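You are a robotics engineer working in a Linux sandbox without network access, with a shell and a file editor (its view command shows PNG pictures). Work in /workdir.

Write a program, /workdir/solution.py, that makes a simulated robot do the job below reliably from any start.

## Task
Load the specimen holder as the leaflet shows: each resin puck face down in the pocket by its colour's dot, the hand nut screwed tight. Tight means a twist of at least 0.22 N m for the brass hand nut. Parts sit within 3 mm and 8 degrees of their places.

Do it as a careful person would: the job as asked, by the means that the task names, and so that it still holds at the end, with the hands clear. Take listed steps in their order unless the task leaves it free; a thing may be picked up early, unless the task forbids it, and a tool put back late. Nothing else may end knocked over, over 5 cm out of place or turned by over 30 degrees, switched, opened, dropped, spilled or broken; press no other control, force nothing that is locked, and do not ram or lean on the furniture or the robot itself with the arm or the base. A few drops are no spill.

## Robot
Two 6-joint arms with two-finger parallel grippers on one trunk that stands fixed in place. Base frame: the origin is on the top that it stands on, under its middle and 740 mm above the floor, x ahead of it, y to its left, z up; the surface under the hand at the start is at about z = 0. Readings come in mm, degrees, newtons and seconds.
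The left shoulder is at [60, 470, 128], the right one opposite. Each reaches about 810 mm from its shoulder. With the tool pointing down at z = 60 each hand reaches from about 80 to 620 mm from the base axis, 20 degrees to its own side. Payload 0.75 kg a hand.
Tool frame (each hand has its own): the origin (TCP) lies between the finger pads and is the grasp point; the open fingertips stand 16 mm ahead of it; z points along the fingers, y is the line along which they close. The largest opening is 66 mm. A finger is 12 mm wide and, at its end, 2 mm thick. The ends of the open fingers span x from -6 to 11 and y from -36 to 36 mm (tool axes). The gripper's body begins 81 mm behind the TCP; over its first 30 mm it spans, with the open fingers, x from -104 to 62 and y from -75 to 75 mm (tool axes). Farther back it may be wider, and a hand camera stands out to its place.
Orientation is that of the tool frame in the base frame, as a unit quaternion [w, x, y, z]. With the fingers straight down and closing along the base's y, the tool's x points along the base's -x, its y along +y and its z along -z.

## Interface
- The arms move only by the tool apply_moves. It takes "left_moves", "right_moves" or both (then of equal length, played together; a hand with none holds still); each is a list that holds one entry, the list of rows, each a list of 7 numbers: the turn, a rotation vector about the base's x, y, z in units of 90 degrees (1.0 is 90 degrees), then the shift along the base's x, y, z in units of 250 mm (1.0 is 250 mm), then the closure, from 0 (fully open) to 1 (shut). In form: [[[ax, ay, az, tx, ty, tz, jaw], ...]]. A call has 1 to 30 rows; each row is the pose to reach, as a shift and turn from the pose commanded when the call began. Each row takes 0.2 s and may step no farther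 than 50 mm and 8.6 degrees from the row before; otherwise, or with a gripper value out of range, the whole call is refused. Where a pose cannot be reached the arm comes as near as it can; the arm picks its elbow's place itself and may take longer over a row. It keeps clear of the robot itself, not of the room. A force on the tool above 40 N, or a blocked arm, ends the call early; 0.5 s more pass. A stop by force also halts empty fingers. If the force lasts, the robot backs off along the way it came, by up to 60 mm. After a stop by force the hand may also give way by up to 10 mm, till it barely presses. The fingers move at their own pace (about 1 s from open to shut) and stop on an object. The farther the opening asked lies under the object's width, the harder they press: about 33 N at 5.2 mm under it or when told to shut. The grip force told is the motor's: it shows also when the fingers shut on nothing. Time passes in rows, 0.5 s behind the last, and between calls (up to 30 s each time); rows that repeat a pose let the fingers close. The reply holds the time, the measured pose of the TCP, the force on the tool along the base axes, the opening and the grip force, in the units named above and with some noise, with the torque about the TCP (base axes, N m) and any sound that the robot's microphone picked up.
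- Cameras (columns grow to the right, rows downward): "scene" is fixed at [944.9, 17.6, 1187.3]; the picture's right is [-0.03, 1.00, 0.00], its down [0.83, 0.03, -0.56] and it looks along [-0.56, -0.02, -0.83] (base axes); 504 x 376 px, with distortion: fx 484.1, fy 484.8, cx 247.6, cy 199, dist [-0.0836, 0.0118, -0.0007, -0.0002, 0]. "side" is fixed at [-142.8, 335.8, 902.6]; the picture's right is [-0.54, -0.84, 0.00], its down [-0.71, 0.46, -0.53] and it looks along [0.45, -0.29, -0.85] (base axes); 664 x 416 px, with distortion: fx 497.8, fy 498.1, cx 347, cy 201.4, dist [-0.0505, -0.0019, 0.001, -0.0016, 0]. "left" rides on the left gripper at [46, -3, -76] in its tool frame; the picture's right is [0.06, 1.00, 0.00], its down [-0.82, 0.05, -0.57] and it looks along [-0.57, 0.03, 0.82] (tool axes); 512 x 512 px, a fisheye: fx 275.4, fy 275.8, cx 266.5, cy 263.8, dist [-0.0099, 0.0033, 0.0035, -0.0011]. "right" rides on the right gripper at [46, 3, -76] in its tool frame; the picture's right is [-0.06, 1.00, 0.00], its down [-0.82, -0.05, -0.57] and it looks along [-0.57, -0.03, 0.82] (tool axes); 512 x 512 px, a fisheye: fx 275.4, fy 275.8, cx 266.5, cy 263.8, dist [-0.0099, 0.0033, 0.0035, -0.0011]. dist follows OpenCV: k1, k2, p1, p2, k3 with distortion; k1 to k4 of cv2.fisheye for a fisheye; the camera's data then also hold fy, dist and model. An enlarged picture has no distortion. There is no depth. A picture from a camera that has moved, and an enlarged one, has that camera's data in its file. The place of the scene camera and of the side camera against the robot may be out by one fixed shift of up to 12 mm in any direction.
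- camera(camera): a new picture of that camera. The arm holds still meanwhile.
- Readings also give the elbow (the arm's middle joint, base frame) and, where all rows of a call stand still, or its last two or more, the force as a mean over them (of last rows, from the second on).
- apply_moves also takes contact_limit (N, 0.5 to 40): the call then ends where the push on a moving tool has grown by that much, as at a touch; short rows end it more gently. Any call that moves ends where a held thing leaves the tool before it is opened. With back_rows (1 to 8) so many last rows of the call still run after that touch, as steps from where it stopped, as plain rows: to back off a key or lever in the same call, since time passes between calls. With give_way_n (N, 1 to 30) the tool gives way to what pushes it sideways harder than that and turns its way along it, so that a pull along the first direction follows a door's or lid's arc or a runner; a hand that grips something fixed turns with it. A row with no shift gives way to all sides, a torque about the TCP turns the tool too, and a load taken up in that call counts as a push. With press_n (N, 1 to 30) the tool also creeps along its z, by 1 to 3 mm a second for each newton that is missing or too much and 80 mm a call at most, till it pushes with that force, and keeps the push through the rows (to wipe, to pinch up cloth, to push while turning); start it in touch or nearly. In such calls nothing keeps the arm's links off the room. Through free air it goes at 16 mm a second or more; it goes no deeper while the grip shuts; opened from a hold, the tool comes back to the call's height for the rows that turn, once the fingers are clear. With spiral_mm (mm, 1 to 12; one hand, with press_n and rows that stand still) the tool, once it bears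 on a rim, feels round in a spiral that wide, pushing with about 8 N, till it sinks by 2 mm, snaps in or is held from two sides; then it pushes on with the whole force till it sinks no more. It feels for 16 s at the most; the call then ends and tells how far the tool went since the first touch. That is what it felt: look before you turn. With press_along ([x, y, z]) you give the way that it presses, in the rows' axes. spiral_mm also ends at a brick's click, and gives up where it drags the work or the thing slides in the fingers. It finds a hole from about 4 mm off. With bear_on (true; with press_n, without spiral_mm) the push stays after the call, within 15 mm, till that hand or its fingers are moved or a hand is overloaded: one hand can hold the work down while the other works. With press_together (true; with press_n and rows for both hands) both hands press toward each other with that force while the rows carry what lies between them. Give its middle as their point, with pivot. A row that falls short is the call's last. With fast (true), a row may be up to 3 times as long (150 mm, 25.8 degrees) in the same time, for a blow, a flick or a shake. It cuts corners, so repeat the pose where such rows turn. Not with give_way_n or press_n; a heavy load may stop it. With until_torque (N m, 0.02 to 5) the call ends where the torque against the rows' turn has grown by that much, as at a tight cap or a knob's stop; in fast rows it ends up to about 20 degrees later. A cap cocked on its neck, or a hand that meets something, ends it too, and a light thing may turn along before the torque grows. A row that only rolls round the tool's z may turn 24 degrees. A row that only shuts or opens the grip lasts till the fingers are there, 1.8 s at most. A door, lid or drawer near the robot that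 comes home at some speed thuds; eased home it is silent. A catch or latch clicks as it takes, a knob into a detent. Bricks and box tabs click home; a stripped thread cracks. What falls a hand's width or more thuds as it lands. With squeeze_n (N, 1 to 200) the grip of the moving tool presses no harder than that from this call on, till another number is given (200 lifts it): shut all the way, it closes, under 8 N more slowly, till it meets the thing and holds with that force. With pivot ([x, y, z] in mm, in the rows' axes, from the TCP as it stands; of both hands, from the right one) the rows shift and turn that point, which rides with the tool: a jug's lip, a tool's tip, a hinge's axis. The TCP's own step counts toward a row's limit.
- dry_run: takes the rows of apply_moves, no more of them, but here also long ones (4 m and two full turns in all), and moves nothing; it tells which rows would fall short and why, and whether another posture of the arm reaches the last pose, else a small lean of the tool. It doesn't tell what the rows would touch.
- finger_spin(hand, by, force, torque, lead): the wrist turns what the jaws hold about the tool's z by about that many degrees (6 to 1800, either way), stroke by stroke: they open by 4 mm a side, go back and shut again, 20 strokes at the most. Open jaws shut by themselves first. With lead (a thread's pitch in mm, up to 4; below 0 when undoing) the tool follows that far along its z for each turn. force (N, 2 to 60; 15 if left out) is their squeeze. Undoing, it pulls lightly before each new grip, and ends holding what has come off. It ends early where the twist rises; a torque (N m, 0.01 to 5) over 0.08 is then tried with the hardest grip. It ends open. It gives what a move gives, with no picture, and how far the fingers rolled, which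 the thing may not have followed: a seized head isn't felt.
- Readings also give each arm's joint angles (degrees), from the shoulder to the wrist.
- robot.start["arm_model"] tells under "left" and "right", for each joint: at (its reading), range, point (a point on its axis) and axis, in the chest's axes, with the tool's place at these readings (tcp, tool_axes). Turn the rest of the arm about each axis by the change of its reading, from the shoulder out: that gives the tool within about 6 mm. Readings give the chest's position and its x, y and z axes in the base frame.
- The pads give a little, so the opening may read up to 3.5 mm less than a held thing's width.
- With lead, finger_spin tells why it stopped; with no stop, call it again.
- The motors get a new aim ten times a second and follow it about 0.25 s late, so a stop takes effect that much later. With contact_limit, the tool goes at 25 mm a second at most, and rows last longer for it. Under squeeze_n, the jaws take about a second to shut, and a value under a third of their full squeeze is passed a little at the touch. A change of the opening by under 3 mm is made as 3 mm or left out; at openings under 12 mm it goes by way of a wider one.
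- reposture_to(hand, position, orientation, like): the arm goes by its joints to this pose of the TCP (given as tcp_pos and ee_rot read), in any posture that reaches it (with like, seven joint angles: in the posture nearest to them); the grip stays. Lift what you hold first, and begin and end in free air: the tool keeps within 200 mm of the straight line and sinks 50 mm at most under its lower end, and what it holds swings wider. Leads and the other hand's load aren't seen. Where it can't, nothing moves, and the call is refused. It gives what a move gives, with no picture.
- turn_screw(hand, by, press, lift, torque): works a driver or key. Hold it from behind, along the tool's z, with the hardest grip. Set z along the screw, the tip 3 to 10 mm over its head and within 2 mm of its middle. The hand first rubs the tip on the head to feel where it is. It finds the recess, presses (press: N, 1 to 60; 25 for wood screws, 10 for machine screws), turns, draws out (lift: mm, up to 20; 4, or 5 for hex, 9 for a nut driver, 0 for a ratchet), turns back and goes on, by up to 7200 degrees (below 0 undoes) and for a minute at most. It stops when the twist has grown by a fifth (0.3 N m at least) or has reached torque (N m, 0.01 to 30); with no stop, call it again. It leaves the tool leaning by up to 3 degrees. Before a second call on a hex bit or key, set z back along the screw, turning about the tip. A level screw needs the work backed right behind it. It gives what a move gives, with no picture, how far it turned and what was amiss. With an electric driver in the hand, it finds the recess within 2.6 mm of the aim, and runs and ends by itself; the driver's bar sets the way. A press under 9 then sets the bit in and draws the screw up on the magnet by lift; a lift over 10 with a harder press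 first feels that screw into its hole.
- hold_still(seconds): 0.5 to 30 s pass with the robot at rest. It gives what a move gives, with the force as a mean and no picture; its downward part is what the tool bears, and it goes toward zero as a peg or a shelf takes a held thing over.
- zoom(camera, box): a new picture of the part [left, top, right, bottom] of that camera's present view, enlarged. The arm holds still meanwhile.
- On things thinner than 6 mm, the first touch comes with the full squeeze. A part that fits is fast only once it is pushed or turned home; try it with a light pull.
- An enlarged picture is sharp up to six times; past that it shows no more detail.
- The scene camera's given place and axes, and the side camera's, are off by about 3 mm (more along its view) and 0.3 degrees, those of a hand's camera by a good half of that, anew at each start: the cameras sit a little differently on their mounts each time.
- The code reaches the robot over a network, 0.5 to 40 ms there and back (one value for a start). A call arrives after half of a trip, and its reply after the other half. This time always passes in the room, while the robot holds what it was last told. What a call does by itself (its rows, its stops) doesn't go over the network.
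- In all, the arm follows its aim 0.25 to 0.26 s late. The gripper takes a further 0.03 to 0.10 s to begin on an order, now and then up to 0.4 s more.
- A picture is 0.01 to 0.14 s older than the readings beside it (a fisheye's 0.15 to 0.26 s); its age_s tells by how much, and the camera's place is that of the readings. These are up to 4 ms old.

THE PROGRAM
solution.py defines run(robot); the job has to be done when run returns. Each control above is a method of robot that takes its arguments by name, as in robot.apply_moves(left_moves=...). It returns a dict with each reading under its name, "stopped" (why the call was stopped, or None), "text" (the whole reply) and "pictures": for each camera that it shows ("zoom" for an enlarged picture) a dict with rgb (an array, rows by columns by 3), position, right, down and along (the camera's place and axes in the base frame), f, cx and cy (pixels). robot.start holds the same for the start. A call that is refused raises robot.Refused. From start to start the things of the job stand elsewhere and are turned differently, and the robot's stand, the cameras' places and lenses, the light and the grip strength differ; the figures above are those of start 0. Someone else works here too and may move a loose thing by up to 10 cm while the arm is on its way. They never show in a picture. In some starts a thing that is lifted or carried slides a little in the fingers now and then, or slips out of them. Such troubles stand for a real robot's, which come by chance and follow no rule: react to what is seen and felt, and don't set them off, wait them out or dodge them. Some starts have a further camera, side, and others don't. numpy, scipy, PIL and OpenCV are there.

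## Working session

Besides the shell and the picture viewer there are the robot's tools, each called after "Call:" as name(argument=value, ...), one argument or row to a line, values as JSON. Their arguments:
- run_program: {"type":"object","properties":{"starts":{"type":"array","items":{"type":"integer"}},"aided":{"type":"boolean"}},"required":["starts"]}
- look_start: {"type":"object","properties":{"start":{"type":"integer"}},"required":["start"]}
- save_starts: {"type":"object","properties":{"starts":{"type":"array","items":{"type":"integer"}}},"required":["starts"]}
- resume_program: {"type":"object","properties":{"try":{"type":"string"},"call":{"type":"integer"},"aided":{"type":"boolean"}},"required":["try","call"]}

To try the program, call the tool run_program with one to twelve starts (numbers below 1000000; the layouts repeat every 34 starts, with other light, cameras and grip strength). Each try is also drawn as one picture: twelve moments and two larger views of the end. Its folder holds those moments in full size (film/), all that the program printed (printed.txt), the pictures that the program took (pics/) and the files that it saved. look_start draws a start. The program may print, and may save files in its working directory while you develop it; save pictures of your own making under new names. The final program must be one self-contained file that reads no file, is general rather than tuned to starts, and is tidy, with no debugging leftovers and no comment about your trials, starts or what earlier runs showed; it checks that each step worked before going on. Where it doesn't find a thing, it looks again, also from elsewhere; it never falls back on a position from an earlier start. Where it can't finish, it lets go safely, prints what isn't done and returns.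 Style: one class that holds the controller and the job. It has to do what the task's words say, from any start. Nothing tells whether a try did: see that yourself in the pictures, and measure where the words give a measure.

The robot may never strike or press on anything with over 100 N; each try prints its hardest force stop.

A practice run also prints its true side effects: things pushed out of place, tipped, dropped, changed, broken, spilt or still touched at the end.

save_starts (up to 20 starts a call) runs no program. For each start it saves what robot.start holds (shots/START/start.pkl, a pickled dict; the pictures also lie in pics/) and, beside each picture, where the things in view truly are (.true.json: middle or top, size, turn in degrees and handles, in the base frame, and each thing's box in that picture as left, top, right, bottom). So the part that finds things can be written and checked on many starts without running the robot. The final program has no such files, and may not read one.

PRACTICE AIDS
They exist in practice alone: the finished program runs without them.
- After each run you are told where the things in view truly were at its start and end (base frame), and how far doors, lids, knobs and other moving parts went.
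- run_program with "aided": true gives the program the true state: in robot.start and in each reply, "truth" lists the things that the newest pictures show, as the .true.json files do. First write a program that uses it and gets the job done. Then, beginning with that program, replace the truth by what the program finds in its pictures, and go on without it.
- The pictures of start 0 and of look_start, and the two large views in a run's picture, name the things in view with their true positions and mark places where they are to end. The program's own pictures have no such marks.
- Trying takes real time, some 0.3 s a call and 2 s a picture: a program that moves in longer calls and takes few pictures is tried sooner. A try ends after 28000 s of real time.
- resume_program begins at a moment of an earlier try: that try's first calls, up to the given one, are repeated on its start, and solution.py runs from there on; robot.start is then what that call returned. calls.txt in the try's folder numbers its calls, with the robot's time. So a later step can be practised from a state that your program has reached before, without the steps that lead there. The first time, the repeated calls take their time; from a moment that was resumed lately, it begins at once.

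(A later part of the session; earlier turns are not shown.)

```bash
cd /workdir; cat src/g_plan.py dev/wrap.py
```

```text
    # -------------------------------------------------------------- planning

    def goals(self, name):
        """The poses in which a part counts as loaded."""
        kind, disc = kind_of(name), self.things["disc"].pose
        if kind == "disc":
            return (self.things["base"].pose @ shift(z=BASE_TOP))[None]
        if kind == "puck":
            return (disc @ shift(*POCKETS[self.pockets[name]]))[None]
        if kind == "plate":
            return disc @ shift(z=PUCK_HEIGHT) @ turn("z", np.array([0, 120, 240]))
        if kind == "nut":
            return (disc @ shift(z=PUCK_HEIGHT + PLATE_HEIGHT))[None]
        holes = disc @ shift(*PIN_HOLES.T, DISC_TOP - SPIGOT)
        others = [self.things[pin].pose[:3, 3] for pin in PINS if pin in self.seated and pin != name]
        return np.array([hole for hole in holes if all(norm(hole[:3, 3] - other) > 20 for other in others)])

    def turned_goals(self, name):
        goals = self.goals(name)
        return goals if name in LARGE else (goals[:, None] @ AROUND).reshape(-1, 4, 4)

    def grips(self, name, final):
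        """Tool poses in a part's frame, each with its cost, cheapest first."""
        kind = self.things[name].kind
        way = HANDLING[kind]
        limit = way.lean if final or name in LARGE else 180
        leans = [lean for lean in range(-limit, limit + 1, 5) if lean % 10 == 0 or name not in LARGE]
        found = [(0.3 * rank + 0.4 * (depth - 10) + final * (lean / 20) ** 2,
                  about @ shift(z=height) @ turn("y", -lean) @ DOWN @ shift(-4, 0, -depth))
                 for (rank, height), depth, lean, about in product(
                     enumerate(way.heights), (10, 12.5, 14.5) if kind == "pin" else (10, 12.5), leans,
                     AROUND if name in LARGE else AROUND[:1])]
        return sorted(found, key=lambda grip: grip[0])

    def stance(self, hand, name, tools, hover, but=(), extra=0.0, bound=200.0):
        """The cheapest of the tool poses that the arm can come down to, with the opening for it."""
        cost = extra + (lean_of(tools) / 35) ** 2
        index = np.flatnonzero((lean_of(tools) < 62) & (cost < bound))
        if not len(index):
            return None
        low, high = self.joints_for(hand, shift(z=np.array([[0], [hover]])) @ tools[index])
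        cost = cost[index] + np.maximum(strain(hand, low), strain(hand, high))
        cost[abs(low - high).max(1) > 40] = np.inf
        order = np.argsort(cost)[:min(24, (cost < bound).sum())]
        if not len(order):
            return None
        openings = HANDLING[self.things[name].kind].width + 2 * GAPS
        costs = cost[order] + [self.crowding(hand, tools[index[order]], opening, but) for opening in openings]
        gap, best = np.unravel_index(np.argmin(costs), costs.shape)
        if costs[gap, best] >= bound:
            return None
        chosen = index[order[best]]
        return Record(index=chosen, tool=tools[chosen], opening=openings[gap], cost=costs[gap, best])

    def hover_over(self, name):
        """How far above its goal a part hangs clear of the whole holder."""
        foot = self.goals(name)[0][2, 3] - self.things["base"].pose[2, 3]
        return STUD_TOP + (24 if name in LARGE else 18) - foot

    def best_move(self, name, final, places, hover, extra=0.0):
        """The cheapest way for one hand to take a part to one of the places."""
        pose = self.things[name].pose
        if name not in LARGE:
            pose = spun_like(pose, turn("z", bearing(pose[:3, 2])) @ turn("y", tilt_of(pose)))
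        picks = pose[None] if name in LARGE else pose @ AROUND
        best, bound = None, 200.0
        for (cost, grip), hand in product(self.grips(name, final), HANDS):
            if cost >= bound:
                break
            pick = self.stance(hand, name, picks @ grip, HOVER, bound=bound - cost)
            place = pick and self.stance(hand, name, places @ grip, hover, [name], extra, bound - cost - pick.cost)
            if place:
                bound = cost + pick.cost + place.cost
                best = Record(hand=hand, pick=pick, place=place, final=final, cost=bound)
        return best

    def spots(self, name):
        """A few free places on the table or a board, each with its cost."""
        thing = self.things[name]
        grid = np.vstack([level_grid((160, -460), (460, 461), z, 20).reshape(-1, 3) for z in (0, BOARD_TOP)])
        radius = thing.form.solids[0].radius
        free = self.room(grid + [0, 0, 45], [name, *HANDS]) > 44.5
        free &= self.room(grid[:, None] + rim(radius + 25, 25)[::4], [name, *HANDS]).min(1) > 24.5
        free &= (grid[:, 2] == 0) | (self.room(grid[:, None] + rim(radius + 12, -3)[::4], [name]).max(1) < 0)
        grid = grid[free]
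        reach = np.array([norm(grid[:, :2] - SHOULDER[hand][:2], axis=1) for hand in HANDS])
        onward = np.array([norm(self.goals(name)[0][:2, 3] - SHOULDER[hand][:2]) for hand in HANDS])
        cost = (abs(reach - 380) / 100 + 8 * ramp(reach, 480, 560) + 10 * ramp(onward, 550, 640)[:, None]).min(0)
        cost += norm(grid - thing.pose[:3, 3], axis=1) / 200 + 4 * ramp(grid[:, 0], 240, 160)
        found = []
        for index in np.argsort(cost):
            if len(found) < 6 and all(norm(grid[index] - spot) > 85 for spot, _ in found):
                found.append((grid[index], cost[index]))
        return found

    def rests(self, name):
        """Poses to set a part down in, each with its cost: the nearer to upright, the cheaper."""
        thing = self.things[name]
        slants = [side * slant for slant in HANDLING[thing.kind].slants for side in (1, -1)[:1 + bool(slant % 180)]]
        rests = [(shift(*spot) @ AROUND @ resting(thing.form, slant), cost + abs(slant) * (0.1 if abs(slant) < 45 else 0.7))
                 for (spot, cost), slant in product(self.spots(name), slants)]
        rests += [((arm.source @ AROUND), 0.0) for arm in self.arms.values() if arm.held == name and name in LARGE]
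        if not rests:
            raise Setback("there is no free place to set it down")
        return np.concatenate([poses for poses, _ in rests]), np.repeat([cost for _, cost in rests], len(AROUND))

    def plan(self, name):
        """Take a part straight to its goal if one hand can, else set it down better.

        A nut on its edge is always laid flat first, where it shows plainly which side is up.
        """
        on_edge = name == "nut" and tilt_of(self.things[name].pose) > 70
        move = not on_edge and self.best_move(name, True, self.turned_goals(name), self.hover_over(name))
        if not move:
            places, costs = self.rests(name)
            move = self.best_move(name, False, places, HOVER, costs)
        if not move:
            raise Setback("neither hand can get at it")
        return move
import os; os.environ['OMP_NUM_THREADS']='1'; os.environ['OPENBLAS_NUM_THREADS']='1'
import sys,pickle,time,traceback,copy; sys.path[:0]=['/workdir/dev','/workdir/tools']
from prog import *
cv2.setNumThreads(1)
np.set_printoptions(precision=1,suppress=True,linewidth=170)
try: START=int(os.getcwd().split('start')[-1].split('_')[0])
except Exception: START=0
def overlay(J,v,scale=1,names=None,extra=()):
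    im=cv2.resize(v.rgb[...,::-1],None,fx=scale,fy=scale,interpolation=cv2.INTER_CUBIC)
    for c in cv2.findContours(v.clear,cv2.RETR_LIST,cv2.CHAIN_APPROX_SIMPLE)[0]: cv2.polylines(im,[(c*scale).astype(int)],True,(0,120,0))
    for n,f,p in [(n,t.form,t.pose) for n,t in J.things.items() if t.kind not in('hand','trunk','leaflet') and (names is None or n in names)]+list(extra):
        m=Loader.measure(J,n,f,p,v,1)
        if m:
            for u in (m.pixels+.5)*scale-.5: cv2.circle(im,(int(round(u[0])),int(round(u[1]))),1,(255,0,255),-1)
    return im
class Logged(Loader):
    def __init__(s,robot,limit=2400):
        import faulthandler; s.wd=open('watchdog.txt','w'); faulthandler.dump_traceback_later(limit,exit=True,file=s.wd)
        s.logf=open('log.stream','wb'); pickle.dump(('start',{},robot.start),s.logf); s.n=0; s.txt=open('dbg.txt','w',buffering=1); s.tr=s.last=None; super().__init__(robot)
    def call(s,c,**kw):
        s.n+=1
        try: r=super().call(c,**kw)
        except Exception as e: s.say('REFUSED',c,e); raise
        pickle.dump((c,kw,r),s.logf); s.logf.flush()
        if r.get('stopped') and 'until_torque' not in kw: s.say('STOPPED',c,r['stopped'])
        for k in r:
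            if 'sound' in k or 'heard' in k: s.say('SOUND',k,r[k])
        return r
    def say(s,*a): print('[%d t%.0f cpu%.0f]'%(s.n,s.reading['time'],time.process_time()),*a,file=s.txt)
    def state(s):
        d={k:v for k,v in vars(s).items() if k not in('robot','logf','wd','txt','tr','reading')}
        d['things']={n:Record(**{**vars(t),'form':None}) for n,t in s.things.items()}
        d['reading']={k:v for k,v in s.reading.items() if k not in('pictures','arm_model')}
        return d
    def save(s,tag=''):
        os.makedirs('st',exist_ok=True); pickle.dump(s.state(),open('st/%04d%s.pkl'%(s.n,tag),'wb'))
    def restore(s,f):
        d=pickle.load(open(f,'rb')); vars(s).update(d)
        for t in s.things.values(): t.form=SHAPES[t.kind]
    def picture(s,*a,**k):
        v=super().picture(*a,**k); v.n=s.n; return v
    def draw(s,name,pose,views,tag):
        os.makedirs('ov',exist_ok=True)
        for v in views: cv2.imwrite('ov/%04d_%s_%s.jpg'%(v.n,name.replace(' ',''),tag),overlay(s,v,names=[],extra=[(name,SHAPES[kind_of(name)],pose)]))
    def dump(s,tag,*a):
        os.makedirs('st',exist_ok=True); pickle.dump((s.state(),a),open('st/%04d_%s.pkl'%(s.n,tag),'wb'))
    def survey(s):
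        super().survey(); s.say('survey',*[s.arms[h].error for h in HANDS])
        for n in LARGE: t=s.things[n]; s.say('   ',n,t.pose[:3,3],'yaw %.0f'%yaw_of(t.pose))
        s.save()
    def work_on(s,name):
        s.say('== work_on',name); s.save(); return super().work_on(name)
    def track(s,name,views):
        old=s.things[name].pose.copy(); s.last=None; ok=super().track(name,views); f=s.last
        s.say('track',name,ok,'q%.2f sh%.2f'%(f.quality,f.share),to_twist(inv(old)@f.pose)); (len(views)<5 and (f.quality<.65 or name not in s.seated)) and s.draw(name,f.pose,views,'track'); return ok
    def fit(s,*a,**k):
        s.last=super().fit(*a,**k); return s.last
    def refit(s,name,pose,views,*a):
        s.dump('refit',name,pose,views,*a); f=super().refit(name,pose,views,*a); s.last=None
        s.say('refit',name,'q%.2f sh%.2f'%(f.quality,f.share),f.pose[:3,3]-pose[:3,3],to_twist(inv(pose)@f.pose)[3:],'T%.1f'%tilt_of(f.pose)); (f.quality<.7 or name in LARGE) and s.draw(name,f.pose,views,'refit'); return f
    def find_small(s,name,views,area):
        close=len(views)<5
        if close: s.dump('exam',name,views,area)
        f=super().find_small(name,views,area); s.last=None
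        if hasattr(f,'pose'):
            c=carry(f.pose,[form_of(name).middle])[0]
            s.say('find',name,'n%d m%.2f q%.2f'%(len(views),f.merit,f.quality),c-area.mean(0).tolist().__add__([s.middle(name)[2]]) if close else c,'T%.0f'%tilt_of(f.pose),'face %.1f'%s.face_evidence(name,f.pose,s.facing(views,c)) if name in PUCKS else '')
            if close: s.draw(name,f.pose,views,'exam')
        else: s.say('find',name,'nothing')
        return f
    def find_large(s,name,views,area):
        s.dump('large',name,views,area); ok=super().find_large(name,views,area); s.say('find_large',name,ok,s.things[name].pose[:3,3],'T%.1f'%tilt_of(s.things[name].pose)); return ok
    def find_loose_things(s,views):
        s.dump('loose',views); super().find_loose_things(views)
    def recover(s,name,again):
        s.say('SETBACK',name,sys.exc_info()[1])
        try: super().recover(name,again)
        except Setback as e: s.say('SETBACK in recover',e); raise
    def roll(s,hand,angle,pace,**k):
        st=super().roll(hand,angle,pace,**k); r=s.reading
        if pace<20: s.say('roll','J6 %.0f'%s.joints(hand)[5],s.tool(hand)[:3,3],'Mz',r[hand+'_wrist_torque'][2],r[hand+'_opening'],'STOP' if st else '')
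        return st
    def height_in_place(s,name,views,*a):
        h=super().height_in_place(name,views,*a)
        if s.last is not False and norm(s.things[name].pose[:2,3]-s.things['base'].pose[:2,3])<80: s.say('in place',name,'%.1f'%h)
        return h
    def plan(s,name):
        m=super().plan(name); L=lambda T:'%.0f(%+.0f)'%(lean_of(T),-np.degrees(np.arcsin(T[2,0])))
        s.say('plan',m.hand,'final' if m.final else 'rest %s'%m.place.tool[:3,3],'cost %.1f (%.1f %.1f)'%(m.cost,m.pick.cost,m.place.cost),'lean',L(m.pick.tool),L(m.place.tool),'open',m.pick.opening,m.place.opening); return m
    def nudge(s,hand,tw):
        super().nudge(hand,tw)
        if s.tr is not None: s.tr[1].append(np.r_[s.miss(hand,s.tr[0]),tw[2],s.reading[hand+'_force']])
    def lower(s,hand,target,*a,**k):
        s.tr=(target,[np.r_[s.miss(hand,target),0,s.reading[hand+'_force']]])
        try: h=super().lower(hand,target,*a,**k)
        finally:
            tr=np.array(s.tr[1]); s.tr=None; open('lower.txt','a').write('[%d] %s %s %s\n%s\n'%(s.n,hand,a,k,tr))
        s.say('lower',a,k,'n%d'%len(tr),'end %.1f'%h,tr[-1][:6]); return h
    def set_fingers(s,hand,o):
        r=super().set_fingers(hand,o)
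        if o==0: s.say('shut',r,s.reading[hand+'_gripper_force'])
        return r
def resumed(robot,files,cls=Logged,limit=2400):
    for f in files:
        d=pickle.load(open(f,'rb'))
        if abs(d['reading']['time']-robot.start['time'])<3 and norm(np.subtract(d['reading']['right_tcp_pos'],robot.start['right_tcp_pos']))<5:
            first=pickle.load(open(f.split('/st/')[0]+'/log.stream','rb'))[2]
            J=cls(Record(start=first),limit); J.robot=robot; J.restore(f)
            if 'left_tcp_pos' in robot.start: J.reading=robot.start
            J.say('resumed',f); return J
    raise RuntimeError('no state')

def main(J):
    try: J.load()
    except Exception: J.say(traceback.format_exc())
    try: J.finish()
    except Exception: J.say(traceback.format_exc())
    J.say('END',[n for st in STAGES for n in st if n not in J.seated])
```

```bash
cd /workdir; cat src/h_job.py
```

```text
    # -------------------------------------------------------------- keeping track of things

    def survey(self):
        """Look over the bench with both hands, calibrate the arms and find all the things."""
        for hand in HANDS:
            self.resync(hand)
        for _ in range(3):
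            views = self.scan()
            if self.find_holder_parts(views):
                self.set_white(views)
                self.pockets = self.read_dots(views)
                self.find_loose_things(views)
                return
            for name in LARGE:
                self.things.pop(name, None)
        raise Setback("the levelling plate, the disc and the pressure plate are not all to be seen")

    def find_holder_parts(self, views):
        """Find the large parts and calibrate the arms by them; tells whether that went well."""
        sightings = []
        for view in views:
            new = [found for name in LARGE if (found := self.sight(name, view, True))]
            if new:
                sightings += new
                self.calibrate(sightings)
        if any(name not in self.things for name in LARGE):
            return False
        for name in LARGE:
            self.resolve_turn(name, views)
        sightings = [found for view, name in product(views, LARGE) if (found := self.sight(name, view, False))]
        counts = Counter(key for found in sightings for key in (found.name, found.view.hand))
        if min(counts[name] for name in LARGE) < 2 or min(counts[hand] for hand in HANDS) < 5:
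            return False
        self.calibrate(sightings)
        return True

    def find_loose_things(self, views):
        """Bring the places of the boards, the leaflet and the small parts not yet loaded up to date."""
        self.find_boards(views)
        self.find_leaflet(views)
        for name in SMALL:
            if name in self.things and name not in self.seated:
                if self.examine(name, [self.things[name].pose], views).merit < 0.55:
                    del self.things[name]
        for name in SMALL:
            if name not in self.things and (found := self.find_small(name, views, BENCH)).merit > 0.35:
                self.add(name, kind_of(name), found.pose)

    def review(self):
        """Look over the bench anew, as things may have been moved or dropped."""
        views = self.scan()
        for name in LARGE:
            if (name == self.anchor() or name not in self.seated) and not self.track(name, views):
                self.find_large(name, views, BENCH)
        self.find_loose_things(views)

    def middle(self, name):
        thing = self.things[name]
        return carry(thing.pose, [thing.form.middle])[0]

    def nearer_hand(self, point):
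        return min(HANDS, key=lambda hand: norm(point - SHOULDER[hand]))

    def shift_thing(self, name, pose):
        """Give a thing a new pose; what is loaded moves with the holder."""
        change = pose @ inv(self.things[name].pose)
        for other in self.seated if name in self.seated else [name]:
            self.things[other].pose = change @ self.things[other].pose

    def anchor(self):
        """The uppermost large part of the holder."""
        return [name for name in self.seated if name in LARGE][-1]

    def track(self, name, views):
        """Refit a large part; tells whether the views show it about where it was."""
        thing = self.things[name]
        if name in self.seated:
            pose, spread = levelled(thing.pose, thing.pose[2, 3]), [3, 3, 1, 0.3, 0.3, 2]
        else:
            pose, spread = thing.pose, [3, 3, 2, 1.5, 1.5, 2]
        found = self.fit(name, thing.form, pose, views, spread, (5, 4, 3, 2, 1.5, 1))
        if found.quality > 0.55:
            self.shift_thing(name, found.pose)
        return found.quality > 0.55

    def look_over(self, name):
        """Two pictures of the whole of a large part."""
        hand = self.nearer_hand(self.middle(name))
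        self.park(OTHER[hand])
        views = list(self.look(hand, self.middle(name), 110, aim=WIDER))
        if not self.track(name, views):
            raise Setback(f"the {name} is no longer where it was")
        return views

    def locate(self, name):
        """Look closely at a part to find just how it lies; gives the pictures."""
        if name not in self.things:
            raise Setback("it is not to be seen")
        if name in LARGE:
            return self.look_over(name)
        thing, centre = self.things[name], self.middle(name)
        hand = self.nearer_hand(centre)
        self.park(OTHER[hand])
        views = []
        for view in self.look(hand, centre, 50, 4):
            views.append(view)
            if len(views) >= (2 if tilt_of(thing.pose) < 10 else 3):
                found = self.find_small(name, views, centre[:2] + np.array([[-25], [25]]))
                if found.merit > (0.5 if len(views) == 4 else 0.65):
                    thing.pose = found.pose
                    return views
        raise Setback("it is no longer where it was")

    def refit(self, name, pose, views, spread, lean):
        """Fit a part that is within about the spread and the lean of the pose."""
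        spin = lean if name in LARGE else 0.01
        return self.fit(name, form_of(name), pose, views, [spread] * 3 + [lean, lean, spin], (4, 3, 2, 1.5, 1, 0.8), 0.3)

    # -------------------------------------------------------------- taking and putting

    def holder_of(self, name):
        return next((hand for hand, arm in self.arms.items() if arm.held == name), None)

    def has_grip(self, hand, name):
        return -5 < self.reading[hand + "_opening"] - HANDLING[kind_of(name)].width < 2

    def shut_on(self, hand, name):
        self.set_fingers(hand, 0)
        if not self.has_grip(hand, name):
            raise Setback("the fingers did not close on it as they should")

    def pick(self, name, move):
        hand, arm, thing = move.hand, self.arms[move.hand], self.things[name]
        self.park(OTHER[hand])
        self.set_fingers(hand, FULL_OPENING)
        self.travel(hand, shift(z=HOVER) @ move.pick.tool)
        view = self.picture(hand, self.middle(name), thing.form.solids[0].radius + 25)
        found = self.refit(name, thing.pose, [view], 1.0, 0.5)
        moved = found.pose[:3, 3] - thing.pose[:3, 3]
        if found.quality < 0.5 or norm(moved) > 6:
            raise Setback("it is no longer where it was")
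        thing.pose = found.pose
        self.set_fingers(hand, move.pick.opening)
        if self.lower(hand, shift(*moved) @ move.pick.tool, entry=15) > 3.5:
            raise Setback("the fingers did not get down beside it")
        self.shut_on(hand, name)
        arm.held, arm.source, arm.grip = name, thing.pose, inv(self.tool(hand)) @ thing.pose
        arm.grip[1, 3] -= carry(arm.grip, [[0, 0, HANDLING[thing.kind].heights[0]]])[0, 1]
        on_stud = norm(thing.pose[:2, 3] - self.things["base"].pose[:2, 3]) < 10
        self.rise(hand, STUD_TOP + 20 - thing.pose[2, 3] if on_stud else HOVER)
        if not self.has_grip(hand, name):
            raise Setback("it slipped out of the fingers")

    def let_go(self, hand, opening):
        self.arms[hand].held = None
        self.set_fingers(hand, opening)
        self.rise(hand, HOVER)

    def set_down(self, hand):
        """Put what a hand holds on a free place, as upright as the grip allows."""
        arm = self.arms[hand]
        places, costs = self.rests(arm.held)
        stance = self.stance(hand, arm.held, places @ inv(arm.grip), HOVER, [arm.held], costs)
        if not stance:
            raise Setback("the hand cannot set it down")
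        self.travel(hand, shift(z=HOVER) @ stance.tool)
        self.lower(hand, shift(z=-2) @ stance.tool, entry=18, guided=True)
        self.let_go(hand, stance.opening)

    def gauge(self, hand, name):
        """Measure the holder and the part in the hand in the same pictures; false if the holder has moved."""
        arm, thing, anchor = self.arms[hand], self.things[name], self.anchor()
        watcher = OTHER[hand] if name in LARGE else hand
        if not self.has_grip(hand, name):
            raise Setback("it slipped out of the fingers")
        if name in LARGE:
            views = list(self.look(watcher, (self.middle(name) + self.middle(anchor)) / 2, 135, aim=AFAR))
        else:
            views = [self.picture(hand, self.middle(name) - [0, 0, 10], 65)]
        if not self.track(anchor, views):
            centre = self.middle(anchor)
            views = list(self.look(watcher, centre, np.inf, aim=AFAR))
            if not (views and self.find_large(anchor, views, centre[:2] + np.array([[-130], [130]]))):
                raise Setback("the holder is not to be seen")
            return False
        found = self.refit(name, thing.pose, views, 2.0, 3.0)
        if found.quality < 0.65:
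            tips = np.array([0, 0, FINGER[0, 0] - 4])
            slid = [shift(z=-sunk) @ twisted(self.tool(hand), np.array([0, 0, 0, 0, swung, 0]), tips) @ arm.grip
                    for sunk, swung in product((0, 4, 8), (0, -10, 10, -20, 20))]
            found = max((self.refit(name, pose, views, 2.0, 3.0) for pose in slid), key=lambda fit: fit.quality)
        if found.quality < 0.45:
            raise Setback("it does not sit in the fingers as it should")
        arm.grip, thing.pose = inv(self.tool(hand)) @ found.pose, found.pose
        return True

    def line_up(self, hand, name):
        """Bring the held part over its goal; gives the stance that puts it in."""
        arm, hover = self.arms[hand], self.hover_over(name)
        for _ in range(4):
            stance = self.stance(hand, name, self.turned_goals(name) @ inv(arm.grip), hover)
            if not stance:
                break
            self.travel(hand, shift(z=hover) @ stance.tool)
            if self.gauge(hand, name):
                stance.tool = self.turned_goals(name)[stance.index] @ inv(arm.grip)
                miss = self.miss(hand, stance.tool)
                if norm(miss[:2]) < 10 and norm(miss[3:]) < 7:
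                    return stance
        raise Setback("the hand cannot bring it over its place")

    def insert(self, hand, name):
        arm, entry = self.arms[hand], HANDLING[kind_of(name)].entry
        stance = self.line_up(hand, name)
        for _ in range(3):
            if name not in LARGE:
                self.lower(hand, shift(z=entry + 12) @ self.turned_goals(name)[stance.index] @ inv(arm.grip))
                if not self.gauge(hand, name):
                    break
            height = self.lower(hand, self.turned_goals(name)[stance.index] @ inv(arm.grip), entry, guided=True)
            if height < 3 + THREAD * (name == "nut"):
                return self.let_go(hand, stance.opening)
            self.rise(hand, entry + 24 - height)
            if name in LARGE and not self.gauge(hand, name):
                break
        raise Setback("it does not go in")

    # -------------------------------------------------------------- the nut

    def tighten(self, hand):
        """Turn on in small steps till the twist is full; tells whether the nut is tight."""
        twist = 0.0
        for _ in range(7):
            self.roll(hand, inverse(hand, self.arms[hand].command)[5] + 3, 1)
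            twist = self.reading[hand + "_wrist_torque"][2]
            if twist > FULL_TWIST:
                break
        return twist > TIGHT

    def screw_down(self):
        """Run the nut down the stud, stroke by stroke, till it is tight; gives the hand that did it."""
        nut, seat = self.things["nut"], self.goals("nut")[0]
        hand, opening = self.nearer_hand(seat[:3, 3]), HANDLING["nut"].width + 15
        self.park(OTHER[hand])
        self.set_fingers(hand, opening)
        height = nut.pose[2, 3] - seat[2, 3]
        target = shift(z=height) @ levelled(seat, seat[2, 3]) @ SCREW_GRIP
        target = target @ turn("z", -STROKE - self.joints_for(hand, target)[5])
        self.travel(hand, shift(z=28) @ target)
        self.lower(hand, target, entry=15)
        for _ in range(int((THREAD + 6) / PITCH * 180 / STROKE)):
            self.shut_on(hand, "nut")
            stopped = self.roll(hand, STROKE, 9.5, until_torque=STROKE_STOP)
            if stopped and self.tighten(hand):
                self.set_fingers(hand, FULL_OPENING)
                self.resync(hand)
                self.rise(hand, HOVER)
                return hand
            target[:2, 3] = (target[:2, 3] + self.tool(hand)[:2, 3]) / 2
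            target[2, 3] = max(target[2, 3] - PITCH * STROKE / 180, (seat @ SCREW_GRIP)[2, 3])
            self.set_fingers(hand, opening)
            self.roll(hand, -STROKE, 23)
            for _ in range(3):
                miss = self.miss(hand, target)
                if norm(miss[:2]) < 1.5 and abs(miss[2]) < 3:
                    break
                self.nudge(hand, 0.5 * miss)
        raise Setback("it does not get tight")

    # -------------------------------------------------------------- the job

    def height_in_place(self, name, views, height=0.0):
        """How far above its goal the views show a part; infinite unless it stands straight over it."""
        top = shift(z=form_of(name).cloud[:, 2].max())

        def offsets(pose):
            return to_twist(inv(self.goals(name) @ top) @ pose @ top) * [1, 1, 1, 1, 1, name in LARGE]

        nearest = np.argmin(norm(offsets(self.things[name].pose)[:, [0, 1, 5]], axis=1))
        if norm(offsets(self.things[name].pose)[nearest, :2]) > 10:
            return np.inf
        self.track(self.anchor(), views)
        found = self.refit(name, shift(z=height) @ self.goals(name)[nearest], views, 2.0, 3.0)
        off = offsets(found.pose)[nearest]
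        if (found.quality < 0.55 or norm(off[:2]) > 2.8 or norm(off[3:]) > 5
                or name in PUCKS and self.face_evidence(name, found.pose, views) < 0):
            return np.inf
        self.things[name].pose = shift(z=off[2] * (abs(off[2]) > 2.5)) @ self.goals(name)[nearest]
        return off[2]

    def confirm(self, name, views):
        """Count a part as loaded if the views show it in its place; the nut is screwed down first.

        Tells whether the part needs no more carrying.
        """
        if name == "nut":
            height = np.clip(self.things[name].pose[2, 3] - self.goals(name)[0][2, 3], 0, THREAD)
            if self.height_in_place(name, views, height) > THREAD + 4:
                return False
            views = [self.picture(self.screw_down(), self.goals(name)[0][:3, 3], 90)]
        if abs(self.height_in_place(name, views)) < 2.5:
            self.seated.append(name)
        return name in self.seated or name == "nut"

    def inspect(self):
        """Check all pucks and pins before they are covered; what is amiss counts as loose again."""
        views = self.look_over("disc")
        for name in PUCKS + PINS:
            self.seated.remove(name)
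            self.confirm(name, views)
        return all(name in self.seated for name in PUCKS + PINS)

    def work_on(self, name):
        """Take a part one step on: into its place, or into a posture from which it can go there."""
        hand = self.holder_of(name)
        if not hand:
            if name == "plate" and not self.turns[name] and not self.inspect():
                return
            if self.confirm(name, self.locate(name)):
                return
            move = self.plan(name)
            hand = move.hand
            self.pick(name, move)
            if not move.final:
                return self.set_down(hand)
        self.insert(hand, name)
        self.park(OTHER[hand])
        self.set_fingers(hand, FULL_OPENING)
        self.confirm(name, [self.picture(hand, self.middle(name), 130 if name in LARGE else 70)])

    def withdraw(self):
        """Get both hands up from among the things; fingers that hold nothing open first."""
        for hand, arm in self.arms.items():
            if arm.held and not self.has_grip(hand, arm.held):
                arm.held = None
            if not arm.held and arm.closure == 1:
                self.set_fingers(hand, self.reading[hand + "_opening"] + 10)
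            lowest = carry(self.tool(hand), hand_points(FULL_OPENING))[:, 2].min()
            if arm.held:
                lowest = min(lowest, carry(self.things[arm.held].pose, form_of(arm.held).cloud)[:, 2].min())
            if lowest < STUD_TOP + 10:
                self.rise(hand, STUD_TOP + 20 - lowest)

    def recover(self, name, again):
        """After a setback: try once more with the same grip, else put the part down and look anew."""
        self.withdraw()
        if self.holder_of(name) and again:
            self.set_down(self.holder_of(name))
        if not self.holder_of(name):
            self.review()

    def next_part(self):
        """What is in a hand, else of the first unfinished step the part least tried and most awry."""
        for stage in STAGES:
            if loose := [name for name in stage if name not in self.seated]:
                return min(loose, key=lambda name: (not self.holder_of(name), self.turns[name] // 2,
                                                    -tilt_of(self.things[name].pose) if name in self.things else 1))

    def load(self):
        self.survey()
        while (name := self.next_part()) and self.turns[name] < TURNS_AT_A_PART:
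            again = bool(self.holder_of(name))
            try:
                self.work_on(name)
            except Setback as setback:
                print(f"{name}: {setback}")
                with suppress(Setback):
                    self.recover(name, again)
            self.turns[name] += 1

    def finish(self):
        """Put down what is still held, clear the hands and tell what is not done."""
        for hand, arm in self.arms.items():
            with suppress(Setback):
                self.withdraw()
                if arm.held:
                    self.set_down(hand)
                self.park(hand)
        missing = [name for stage in STAGES for name in stage if name not in self.seated]
        print("Not done: " + ", ".join(missing) if missing else "The holder is loaded and the nut is tight.")


def run(robot):
    loader = Loader(robot)
    try:
        loader.load()
    except Setback as setback:
        print(f"Stopped: {setback}")
    finally:
        loader.finish()
```

```bash
cd /workdir; cat dev/t16.py; echo ------; cat dev/t17.py; echo -----; cat dev/dd.py; echo ----; cat tools/mkdev.py tools/build.py; ls runs | tail -40; df -h . | tail -1; cat runs/017_start0/dbg.txt | cut -c1-190 | head -150
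```

```text
from dd import *
import sys,re
from wrap import overlay
ims=[]
for d in sorted(glob.glob('/workdir/runs/017_start*')):
  for f in sorted(glob.glob(d+'/st/*_refit.pkl')):
    J,a=undump(f); name,pose,views=a[:3]
    if name not in LARGE or not J.holder_of(name): continue
    pose=J.things[name].pose
    f0=J.refit(name,pose,views,2.,3.)
    f1=J.fit(name,form_of(name),pose,views,[6,6,6,6,6,4],(10,8,6,5,4,3,2,1.5,1,.8),.3)
    f2=J.fit(name,form_of(name),f1.pose,views,[6,6,6,6,6,4],(4,3,2,1.5,1,.8),1.5)
    fs=[J.fit(name,form_of(name),f2.pose,[v],[6,6,6,6,6,4],(6,5,4,3,2,1.5,1,.8),.3) for v in views]
    print(d[-7:],f[-14:-10],name,'q %.2f %.2f %.2f'%(f0.quality,f1.quality,f2.quality),to_twist(inv(pose)@f0.pose),to_twist(inv(pose)@f2.pose),' '.join('%.2f %s'%(x.quality,x.pose[:3,3]-f2.pose[:3,3]) for x in fs))
    if len(ims)<4 and f0.quality<.45 and '006' in f[-14:]: ims+=[overlay(J,v,names=[],extra=[(name,form_of(name),f2.pose)]) for v in views]
cv2.imwrite('/tmp/m.png',np.vstack([np.hstack(ims[:2]),np.hstack(ims[2:4])]))
------
from dd import *
import sys,re
class L(Loader):
    def eye(s,v): return getattr(v,'fix',np.eye(4))@super().eye(v)
for d in sorted(glob.glob('/workdir/runs/017_start*')):
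  for f in sorted(glob.glob(d+'/st/*_refit.pkl')):
    J,a=undump(f,L); name,pose,views=a[:3]
    if name not in LARGE or not J.holder_of(name): continue
    pose=J.things[name].pose; an=J.anchor(); A=J.things[an]
    f1=J.fit(name,form_of(name),pose,views,[6,6,6,6,6,4],(10,8,6,5,4,3,2,1.5,1,.8),1.5)
    out=''
    for v in views:
        gs=[J.fit(an,A.form,shift(*m)@A.pose,[v],[3,3,3,.5,.5,.5],(4,3,2,1.5,1,.8),.01) for m in np.vstack([[0,0,0],3*np.eye(3),-3*np.eye(3)])]
        g=max(gs,key=lambda g:g.quality); v.fix=A.pose@inv(g.pose)
        out+=' %.2f %s'%(g.quality,to_twist(inv(A.pose)@g.pose))
    f2=J.fit(name,form_of(name),f1.pose,views,[4,4,4,4,4,4],(4,3,2,1.5,1,.8),1.)
    f3=J.fit(name,form_of(name),f2.pose,views,[4,4,4,4,4,4],(2,1.5,1,.8),.2)
    fs=[J.fit(name,form_of(name),f2.pose,[v],[6,6,6,6,6,4],(4,3,2,1.5,1,.8),.3) for v in views]
    print(d[-2:],f[-14:-10],name[0],'q %.2f %.2f %.2f'%(f1.quality,f2.quality,f3.quality),f2.pose[:3,3]-f1.pose[:3,3],fs[0].pose[:3,3]-fs[1].pose[:3,3],out)
-----
from off import *
import glob
def undump(f,cls=Loader):
    d,a=pickle.load(open(f,'rb')); J=cls.__new__(cls); vars(J).update(d)
    for t in J.things.values(): t.form=SHAPES[t.kind]
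    return J,a
def crop(J,v,pose,form,rad,size=400,lines=()):
    c=carry(pose,[form.middle])[0]; px=J.pixels(v,[c])[0]; s=v.focal[0]/norm(J.eye(v)[:3,3]-c); k=size/(2*rad*s)
    M=np.array([[k,0,size/2-k*px[0]],[0,k,size/2-k*px[1]]]); im=cv2.warpAffine(v.rgb[...,::-1],M,(size,size),flags=cv2.INTER_CUBIC)
    o=inv(inv(J.eye(v))@pose)[:3,3]; P=J.pixels(v,carry(pose,edges_of(form,o)[:,:3]))
    for u in P@M[:,:2].T+M[:,2]: cv2.circle(im,(int(u[0]*16),int(u[1]*16)),14,(255,0,255),-1,cv2.LINE_AA,4)
    return im
----
import subprocess,sys
subprocess.run([sys.executable,'/workdir/tools/build.py'],check=True)
p=open('/workdir/dev/prog.py').read(); w=open('/workdir/dev/wrap.py').read().split('\n')
head=w[0]+'\n'
w='\n'.join(['import sys,pickle,time,traceback,copy']+w[3:])
open('/workdir/solution.py','w').write(head+p+'\n'+w+'\ndef run(robot):\n    main(Logged(robot, 4500))\n')
import glob
open('/workdir/dev/prog.py','w').write(''.join(open(f).read() for f in sorted(glob.glob('/workdir/src/*.py'))))
010_start1
010_start10
010_start11
010_start19
010_start22
010_start29
010_start31
010_start33
010_start4
010_start5
010_start6
010_start9
011_start33
011_start6
012_start33
012_start9
013_start12
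013_start3
013_start8
014_start12
014_start13
014_start2
014_start3
015_start13
015_start3
015_start5
015_start8
016_start8
017_start0
017_start1
017_start10
017_start11
017_start2
017_start22
017_start29
017_start32
017_start33
017_start6
017_start7
017_start9
/dev/vda        252G  7.5G   74G  10% /
[37 t69 cpu21] find red puck n16 m0.82 q0.82 [ 238.5 -265.3   30. ] T2 face 3.7
[37 t69 cpu24] find yellow puck n16 m0.86 q0.86 [211.   68.9  12.4] T179 face 5.0
[37 t69 cpu26] find green puck n16 m0.79 q0.79 [222.5 321.4  30.1] T3 face 3.2
[37 t69 cpu28] find blue puck n16 m0.79 q0.79 [ 236.  -197.2   30.1] T2 face 4.0
[37 t69 cpu40] find black puck n16 m0.65 q0.65 [228.9 236.7  30.2] T2 face 3.6
[37 t69 cpu43] find white puck n16 m0.80 q0.80 [ 241.3 -333.2   30.7] T1 face 4.3
[37 t69 cpu46] find nut n16 m0.87 q0.87 [ 304.9 -355.    28.5] T2 
[37 t69 cpu48] find first pin n16 m0.74 q0.77 [433.7 342.9  23.5] T2 
[37 t69 cpu52] find second pin n16 m0.82 q0.82 [373.6 294.2  33.3] T1 
[37 t69 cpu60] find third pin n16 m0.68 q0.69 [292.1 343.6  23.9] T2 
[37 t69 cpu60] survey [ 0.3 -0.1 -0.2 -1.  -0.5  3.4  0.  -0.6 -2.3 -0.1 -0.   0.  -0.1  0.1  0.1] [-1.5  0.  -0.1  2.4  1.2 -1.2  1.4  0.9  0.5 -0.1  0.1  0.  -0.2 -0.2 -0.2]
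[37 t69 cpu60]     base [310.8 -23.1   0. ] yaw -86
[37 t69 cpu60]     disc [362.  183.2  18. ] yaw -95
[37 t69 cpu60]     plate [ 367.4 -232.3   18. ] yaw 152
[37 t69 cpu60] == work_on disc
[41 t106 cpu61] track disc True q0.72 sh1.84 [-0.1  0.1  0.5  0.2 -0.1 -0. ]
[41 t106 cpu62] plan left final cost 1.1 (0.4 0.2) lean 10(+10) 10(+10) open 48.0 48.0
[43 t112 cpu62] refit disc q0.74 sh0.91 [-0.1 -0.  -0.3] [-0.  0.  0.] T0.1
[55 t123 cpu62] lower () {'entry': 15} n11 end 0.3 [-0.4  0.4 -0.3  0.1 -0.1  0.2]
[56 t124 cpu62] shut 29.7 32.8
[63 t141 cpu62] track base True q0.61 sh0.98 [ 1.4  0.8  1.  -0.1 -0.  -0.1]
[63 t141 cpu62] refit disc q0.29 sh1.49 [-0.9  0.6  0.3] [-1.  -1.5 -0.1] T1.5
[63 t141 cpu63] refit disc q0.29 sh1.49 [-0.9  0.6  0.3] [-1.  -1.5 -0.1] T1.5
[63 t141 cpu63] refit disc q0.19 sh1.53 [-0.3 -1.  -0.3] [ 0.2 -0.6 -0.4] T9.9
[63 t141 cpu63] refit disc q0.18 sh1.44 [-0.6 -0.7  0.8] [-0.5  0.7 -0. ] T11.7
[63 t141 cpu63] refit disc q0.15 sh1.57 [-0.  -0.4  0.5] [-0.4 -0.5  0.9] T19.5
[63 t141 cpu63] refit disc q0.16 sh1.44 [ 0.1 -1.   0.2] [ 1.1 -1.2 -0.6] T19.2
[63 t141 cpu63] refit disc q0.33 sh1.50 [-1.7  0.4  2. ] [ 0.2  0.1 -0.8] T0.9
[63 t141 cpu63] refit disc q0.19 sh1.55 [-1.2  0.2 -0.3] [-0.  -1.1 -0.5] T10.1
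[63 t141 cpu63] refit disc q0.22 sh1.47 [-0.7 -0.5 -0.1] [ 0.6 -2.5 -1. ] T8.4
[63 t141 cpu63] refit disc q0.15 sh1.58 [-0.2 -0.5 -0.4] [-0.3 -0.1  0.3] T19.1
[63 t141 cpu64] refit disc q0.15 sh1.44 [-0.5 -0.1  0.3] [-0.1 -0.7 -0.4] T20.3
[63 t141 cpu64] refit disc q0.19 sh1.55 [-0.7 -1.3 -0.1] [-0.2  0.3 -0.8] T1.2
[63 t141 cpu64] refit disc q0.15 sh1.57 [-0.  -0.5  0.4] [ 0.3  0.7 -0.2] T8.8
[63 t141 cpu64] refit disc q0.20 sh1.47 [-0.7  0.1  0.8] [ 0.1 -0.3 -0.3] T10.5
[63 t141 cpu64] refit disc q0.16 sh1.59 [-1.4 -0.2  0.5] [-0.7  0.7 -0.2] T18.2
[63 t141 cpu64] refit disc q0.14 sh1.45 [-0.4  0.4  0.3] [ 0.  -1.3  0.8] T19.7
[63 t141 cpu64] SETBACK disc it does not sit in the fingers as it should
[63 t141 cpu64] == work_on disc
[69 t158 cpu65] track base True q0.61 sh0.96 [-0.1 -0.2  0.7 -0.   0.  -0.1]
[69 t158 cpu65] refit disc q0.58 sh1.48 [-1.4  0.6  0.9] [-0.5 -0.5 -0.5] T1.0
[69 t158 cpu65] refit disc q0.58 sh1.48 [-1.4  0.6  0.9] [-0.5 -0.5 -0.5] T1.0
[69 t158 cpu65] refit disc q0.19 sh1.48 [-0.8 -0.4 -0.2] [ 1.1 -0.4 -0.4] T10.1
[69 t158 cpu65] refit disc q0.22 sh1.48 [-0.3 -0.8 -0. ] [-0.  -1.7 -0.2] T9.4
[69 t158 cpu65] refit disc q0.14 sh1.48 [-0.5 -0.9  0.6] [-1.  -0.5 -0.1] T19.1
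[69 t158 cpu65] refit disc q0.15 sh1.48 [-0.2  0.1  0.1] [ 0.3 -0.3 -0.5] T20.4
[69 t158 cpu65] refit disc q0.27 sh1.49 [1.5 0.9 0.7] [-0.5 -2.3 -0.4] T1.9
[69 t158 cpu65] refit disc q0.19 sh1.48 [-1.3  0.1  0.4] [-1.1 -0.2 -0.2] T8.9
[69 t158 cpu65] refit disc q0.22 sh1.50 [-0.7 -0.3 -0.4] [ 0.6 -1.8 -0.5] T9.0
[69 t158 cpu66] refit disc q0.16 sh1.49 [-0.4  0.1  0.3] [ 0.4  1.2 -0.6] T18.3
[69 t158 cpu66] refit disc q0.16 sh1.50 [-0.4 -0.7  0.4] [ 0.3 -1.1 -0.3] T19.8
[69 t158 cpu66] refit disc q0.20 sh1.53 [-1.2 -0.2  0.4] [ 0.2 -0.8 -0.9] T0.3
[69 t158 cpu66] refit disc q0.19 sh1.52 [-1.3  0.5 -0.3] [-0.6 -0.1 -0.3] T9.0
[69 t158 cpu66] refit disc q0.19 sh1.52 [0.4 0.2 0.1] [ 0.6 -0.7  0.2] T10.0
[69 t158 cpu66] refit disc q0.15 sh1.53 [-1.1  0.   0.9] [-0.1  0.9 -0.6] T18.3
[69 t158 cpu66] refit disc q0.14 sh1.51 [-0.4 -0.1  0.2] [0.9 0.7 1.3] T21.0
[83 t171 cpu66] lower (63,) {'guided': True} n15 end 46.9 [  0.1  -0.7 -46.8   0.1  -0.3   0.2]
[89 t183 cpu67] track base True q0.58 sh0.98 [ 0.3 -0.2 -0.3  0.1  0.1  0.1]
[89 t183 cpu67] refit disc q0.30 sh1.49 [-1.1  0.5  0.4] [ 0.   1.6 -0.6] T2.1
[89 t183 cpu67] refit disc q0.30 sh1.49 [-1.1  0.5  0.4] [ 0.   1.6 -0.6] T2.1
[89 t183 cpu67] refit disc q0.16 sh1.55 [-0.1  0.1 -0.1] [-0.6  0.3 -0.5] T8.8
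[89 t183 cpu67] refit disc q0.59 sh1.47 [-0.2  0.2 -3.7] [ 2.  -2.6  0. ] T7.4
[89 t183 cpu67] refit disc q0.14 sh1.59 [-0.1 -0.1 -0.9] [-0.4 -0.9 -0.7] T19.9
[89 t183 cpu67] refit disc q0.17 sh1.44 [-0.1  0.3 -0.6] [-0.2 -0.3  0.4] T20.5
[89 t183 cpu67] refit disc q0.34 sh1.51 [-1.2 -0.   1. ] [-2.5  2.9  0.7] T4.6
[89 t183 cpu68] refit disc q0.17 sh1.57 [-0.9  0.1 -0.6] [-0.9  0.3 -0.8] T8.7
[89 t183 cpu68] refit disc q0.59 sh1.47 [-0.2  0.3  0. ] [ 2.  -2.6  0.1] T7.4
[89 t183 cpu68] refit disc q0.17 sh1.58 [0.2 0.4 0.4] [0.2 0.4 0. ] T19.1
[89 t183 cpu68] refit disc q0.19 sh1.44 [-0.4  0.9  0.1] [0.2 0.4 0.2] T20.9
[89 t183 cpu68] refit disc q0.23 sh1.55 [-0.4  0.6  0. ] [ 0.4  0.5 -0.4] T0.9
[89 t183 cpu68] refit disc q0.18 sh1.57 [-0.5  0.   1. ] [-0.9  0.9  1. ] T8.1
[89 t183 cpu68] refit disc q0.25 sh1.47 [-0.2  0.7  0.5] [-0.6  1.2 -0.9] T12.0
[89 t183 cpu68] refit disc q0.13 sh1.59 [-0.5  0.1  0.2] [-0.5  0.   0.4] T19.0
[89 t183 cpu68] refit disc q0.19 sh1.45 [0.1 0.  0.4] [ 0.4 -0.2 -0.1] T20.3
[105 t197 cpu69] lower (63,) {'guided': True} n17 end 59.2 [ -2.    4.7 -59.2   0.6   0.6   0.2]
[111 t209 cpu69] track base True q0.59 sh0.94 [-0.   0.5  0.4 -0.1 -0.  -0.1]
[111 t209 cpu69] refit disc q0.27 sh1.49 [-0.7  0.6 -0.4] [-1.   0.1  0.9] T0.9
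[111 t209 cpu69] refit disc q0.27 sh1.49 [-0.7  0.6 -0.4] [-1.   0.1  0.9] T0.9
[111 t209 cpu69] refit disc q0.16 sh1.48 [-0.6 -0.   0.3] [-0.4  0.6  0.5] T9.4
[111 t209 cpu69] refit disc q0.28 sh1.49 [ 0.1 -0.7 -0.6] [-0.9  0.3 -0.2] T10.6
[111 t209 cpu69] refit disc q0.15 sh1.51 [ 0.2 -1.1  0.1] [ 0.4 -0.8  0. ] T21.0
[111 t209 cpu70] refit disc q0.17 sh1.46 [ 0.1 -0.6  0. ] [-0.2 -0.1  0.8] T19.9
[111 t209 cpu70] refit disc q0.25 sh1.51 [-0.6 -0.3  0.5] [-0.6  1.  -0.3] T1.0
[111 t209 cpu70] refit disc q0.17 sh1.51 [-0.2  0.3 -0.3] [-0.   1.  -0.1] T9.2
[111 t209 cpu70] refit disc q0.40 sh1.51 [ 0.4 -0.7 -1.2] [ 2.1 -2.8 -0.4] T6.4
[111 t209 cpu70] refit disc q0.13 sh1.53 [-0.3 -0.5 -0.2] [ 0.1 -0.3 -0.8] T20.5
[111 t209 cpu70] refit disc q0.19 sh1.47 [ 0.2 -1.3  0.1] [ 0.8  0.9 -0.4] T20.3
[111 t209 cpu70] refit disc q0.21 sh1.54 [0.2 0.1 0. ] [-0.3  0.  -0.6] T0.1
[111 t209 cpu70] refit disc q0.18 sh1.56 [-0.5 -0.8  0.3] [-1.2 -0.7  0.6] T10.2
[111 t209 cpu70] refit disc q0.42 sh1.52 [ 0.3 -0.1  2.3] [ 2.  -2.6 -0.3] T6.6
[111 t209 cpu71] refit disc q0.15 sh1.57 [-0.7  0.1  0. ] [-0.3  0.4  0. ] T19.7
[111 t209 cpu71] refit disc q0.20 sh1.49 [ 0.5 -0.3  0. ] [ 1.4 -2.1 -0.8] T17.4
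[111 t209 cpu71] SETBACK disc it does not sit in the fingers as it should
[128 t226 cpu71] lower () {'entry': 18, 'guided': True} n17 end 0.0 [-0.2 -0.2 -0.   0.3  0.3 -0.4]
[166 t302 cpu74] track base True q0.82 sh7.49 [-0.9 -1.2 -1.2 -0.1  0.2  0.2]
[166 t302 cpu74] track disc True q0.74 sh7.50 [ 1.3  0.8  1.4 -0.3  0.4  0.1]
[166 t302 cpu75] track plate True q0.76 sh8.20 [-0.1  0.   0.1  0.  -0.   0. ]
[166 t302 cpu82] == work_on disc
[170 t318 cpu82] track disc True q0.70 sh1.82 [-0.4  0.1  0.7  0.1 -0.1 -0. ]
[170 t318 cpu83] plan left final cost 1.0 (0.3 0.2) lean 10(+10) 10(+10) open 48.0 48.0
[172 t323 cpu83] refit disc q0.76 sh0.90 [-0.2  0.  -0.3] [-0.1  0.   0.1] T0.1
[185 t334 cpu83] lower () {'entry': 15} n12 end 0.6 [ 0.6 -0.6 -0.6 -0.2 -0.1 -0.1]
[186 t336 cpu83] shut 29.7 33.5
[193 t353 cpu83] track base False q0.55 sh0.98 [ 0.8  1.1  0.9  0.1 -0.2 -0.1]
[198 t364 cpu84] find_large base True [311.9 -22.7   0.4] T0.0
[204 t376 cpu84] track base True q0.66 sh0.98 [ 0.2 -0.6  0.6 -0.1  0.2  0.1]
[204 t376 cpu84] refit disc q0.37 sh1.51 [-0.  -1.5  0.8] [ 0.1 -1.2 -0.5] T0.6
[204 t376 cpu85] refit disc q0.37 sh1.51 [-0.  -1.5  0.8] [ 0.1 -1.2 -0.5] T0.6
[204 t376 cpu85] refit disc q0.21 sh1.54 [-1.4 -0.2 -0.7] [-0.6 -0.4  0.7] T8.8
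[204 t376 cpu85] refit disc q0.20 sh1.45 [-0.7 -1.1 -0.2] [-0.2 -1.5  0.4] T10.2
[204 t376 cpu85] refit disc q0.16 sh1.57 [-0.8  0.4 -0.2] [-0.6 -0.3  0.1] T18.5
[204 t376 cpu85] refit disc q0.16 sh1.44 [-0.5  0.  -0.4] [-0.8 -1.1 -0.4] T20.9
[204 t376 cpu85] refit disc q0.37 sh1.51 [-1.7  0.3  1.4] [ 0.9  0.2 -0.8] T1.4
[204 t376 cpu85] refit disc q0.18 sh1.55 [-1.2 -0.3  0.5] [-0.8 -0.4  0.7] T8.6
[204 t376 cpu85] refit disc q0.20 sh1.47 [-0.5 -0.1  0.2] [-1.  -0.2 -0.2] T11.7
[204 t376 cpu85] refit disc q0.15 sh1.58 [-0.1  0.  -0.6] [-0.8 -0.1  0.8] T18.3
[204 t376 cpu85] refit disc q0.16 sh1.44 [ 0.  -0.2  1. ] [ 0.1 -1.2  0.8] T20.3
[204 t376 cpu86] refit disc q0.19 sh1.56 [-0.4 -1.4  0.5] [ 0.1  0.6 -1.1] T1.9
[204 t376 cpu86] refit disc q0.18 sh1.57 [-0.8  0.7 -0.3] [ 0.2  0.8 -0.1] T8.1
[204 t376 cpu86] refit disc q0.20 sh1.48 [-0.4 -0.3  1. ] [ 0.6 -0.6 -0.7] T10.5
[204 t376 cpu86] refit disc q0.18 sh1.59 [-1.  -1.   0.6] [-0.9  0.6 -0.4] T17.6
[204 t376 cpu86] refit disc q0.15 sh1.45 [-0.1  0.4 -0.1] [ 0.3 -0.1  0.8] T21.1
[204 t376 cpu86] SETBACK disc it does not sit in the fingers as it should
[204 t376 cpu86] == work_on disc
[210 t393 cpu86] track base True q0.90 sh0.96 [-0.3  0.  -0.  -0.  -0.1  0. ]
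[210 t393 cpu86] refit disc q0.56 sh1.47 [-0.9  0.6  0.2] [-0.3 -0.9 -0.6] T0.8
[210 t393 cpu87] refit disc q0.56 sh1.47 [-0.9  0.6  0.2] [-0.3 -0.9 -0.6] T0.8
[210 t393 cpu87] refit disc q0.18 sh1.46 [-0.7 -0.5  0. ] [-0.3  0.  -0. ] T8.5
[210 t393 cpu87] refit disc q0.22 sh1.47 [ 0.  -0.4  0.1] [ 0.5 -0.6 -0.1] T10.5
[210 t393 cpu87] refit disc q0.16 sh1.47 [-1.2 -0.4  0.5] [-0.7  0.6  0.6] T17.8
[210 t393 cpu87] refit disc q0.15 sh1.47 [ 0.  -0.3  0.4] [ 0.4 -0.5 -0.9] T20.7
[210 t393 cpu87] refit disc q0.56 sh1.47 [-0.8  0.6  4. ] [-0.4 -0.9 -0.5] T0.8
[210 t393 cpu87] refit disc q0.19 sh1.48 [-1.2  0.1 -0.3] [-0.6 -0.9  0.1] T9.2
[210 t393 cpu87] refit disc q0.21 sh1.50 [-0.  -0.3 -0.5] [ 1.2 -2.  -0.5] T9.0
[210 t393 cpu87] refit disc q0.16 sh1.48 [ 0.1 -0.1 -0.5] [ 0.6  0.7 -0.9] T18.5
[210 t393 cpu87] refit disc q0.15 sh1.49 [ 0.  -0.1  0.1] [-0.1 -0.1  0.1] T21.2
[210 t393 cpu88] refit disc q0.20 sh1.51 [-0.8 -0.7  0.6] [ 0.5  0.6 -1.4] T1.9
[210 t393 cpu88] refit disc q0.19 sh1.50 [-1.2  0.6 -0.2] [-0.5  0.8 -0.2] T7.8
[210 t393 cpu88] refit disc q0.19 sh1.51 [-0.1  0.4  0.6] [ 0.4 -0.3  0.5] T10.8
[210 t393 cpu88] refit disc q0.16 sh1.51 [-0.9  0.3  0.5] [-0.1  1.3  0. ] T17.5
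[210 t393 cpu88] refit disc q0.15 sh1.50 [-0.2 -0.1  0.6] [ 1.  -0.1  0.5] T20.7
[231 t410 cpu88] lower (63,) {'guided': True} n22 end 0.8 [-0.  -0.3 -0.8 -0.   0.3 -0.2]
[236 t420 cpu88] track base True q0.91 sh0.61 [ 0.5 -0.2 -0.3  0.   0.   0.5]
[236 t420 cpu88] refit disc q0.80 sh0.91 [ 0.2 -0.3 -0.3] [ 0.  -0.2  0. ] T0.1
[236 t420 cpu88] in place disc -0.3
[236 t420 cpu88] == work_on yellow puck
[243 t436 cpu89] find yellow puck n3 m0.88 q0.88 [ 0.1 -1.   0. ] T180 face 1.7
[243 t436 cpu94] plan left rest [248.1 148.1  42. ] cost 74.0 (1.4 71.7) lean 35(-35) 55(+55) open 48.0 41.0
[245 t445 cpu95] refit yellow puck q0.85 sh1.00 [ 0.4  0.6 -0.2] [-0. -0.  0.] T179.9
[257 t456 cpu95] lower () {'entry': 15} n11 end 0.0 [-0.1 -0.1 -0.  -0.4  0.2  0.2]
```

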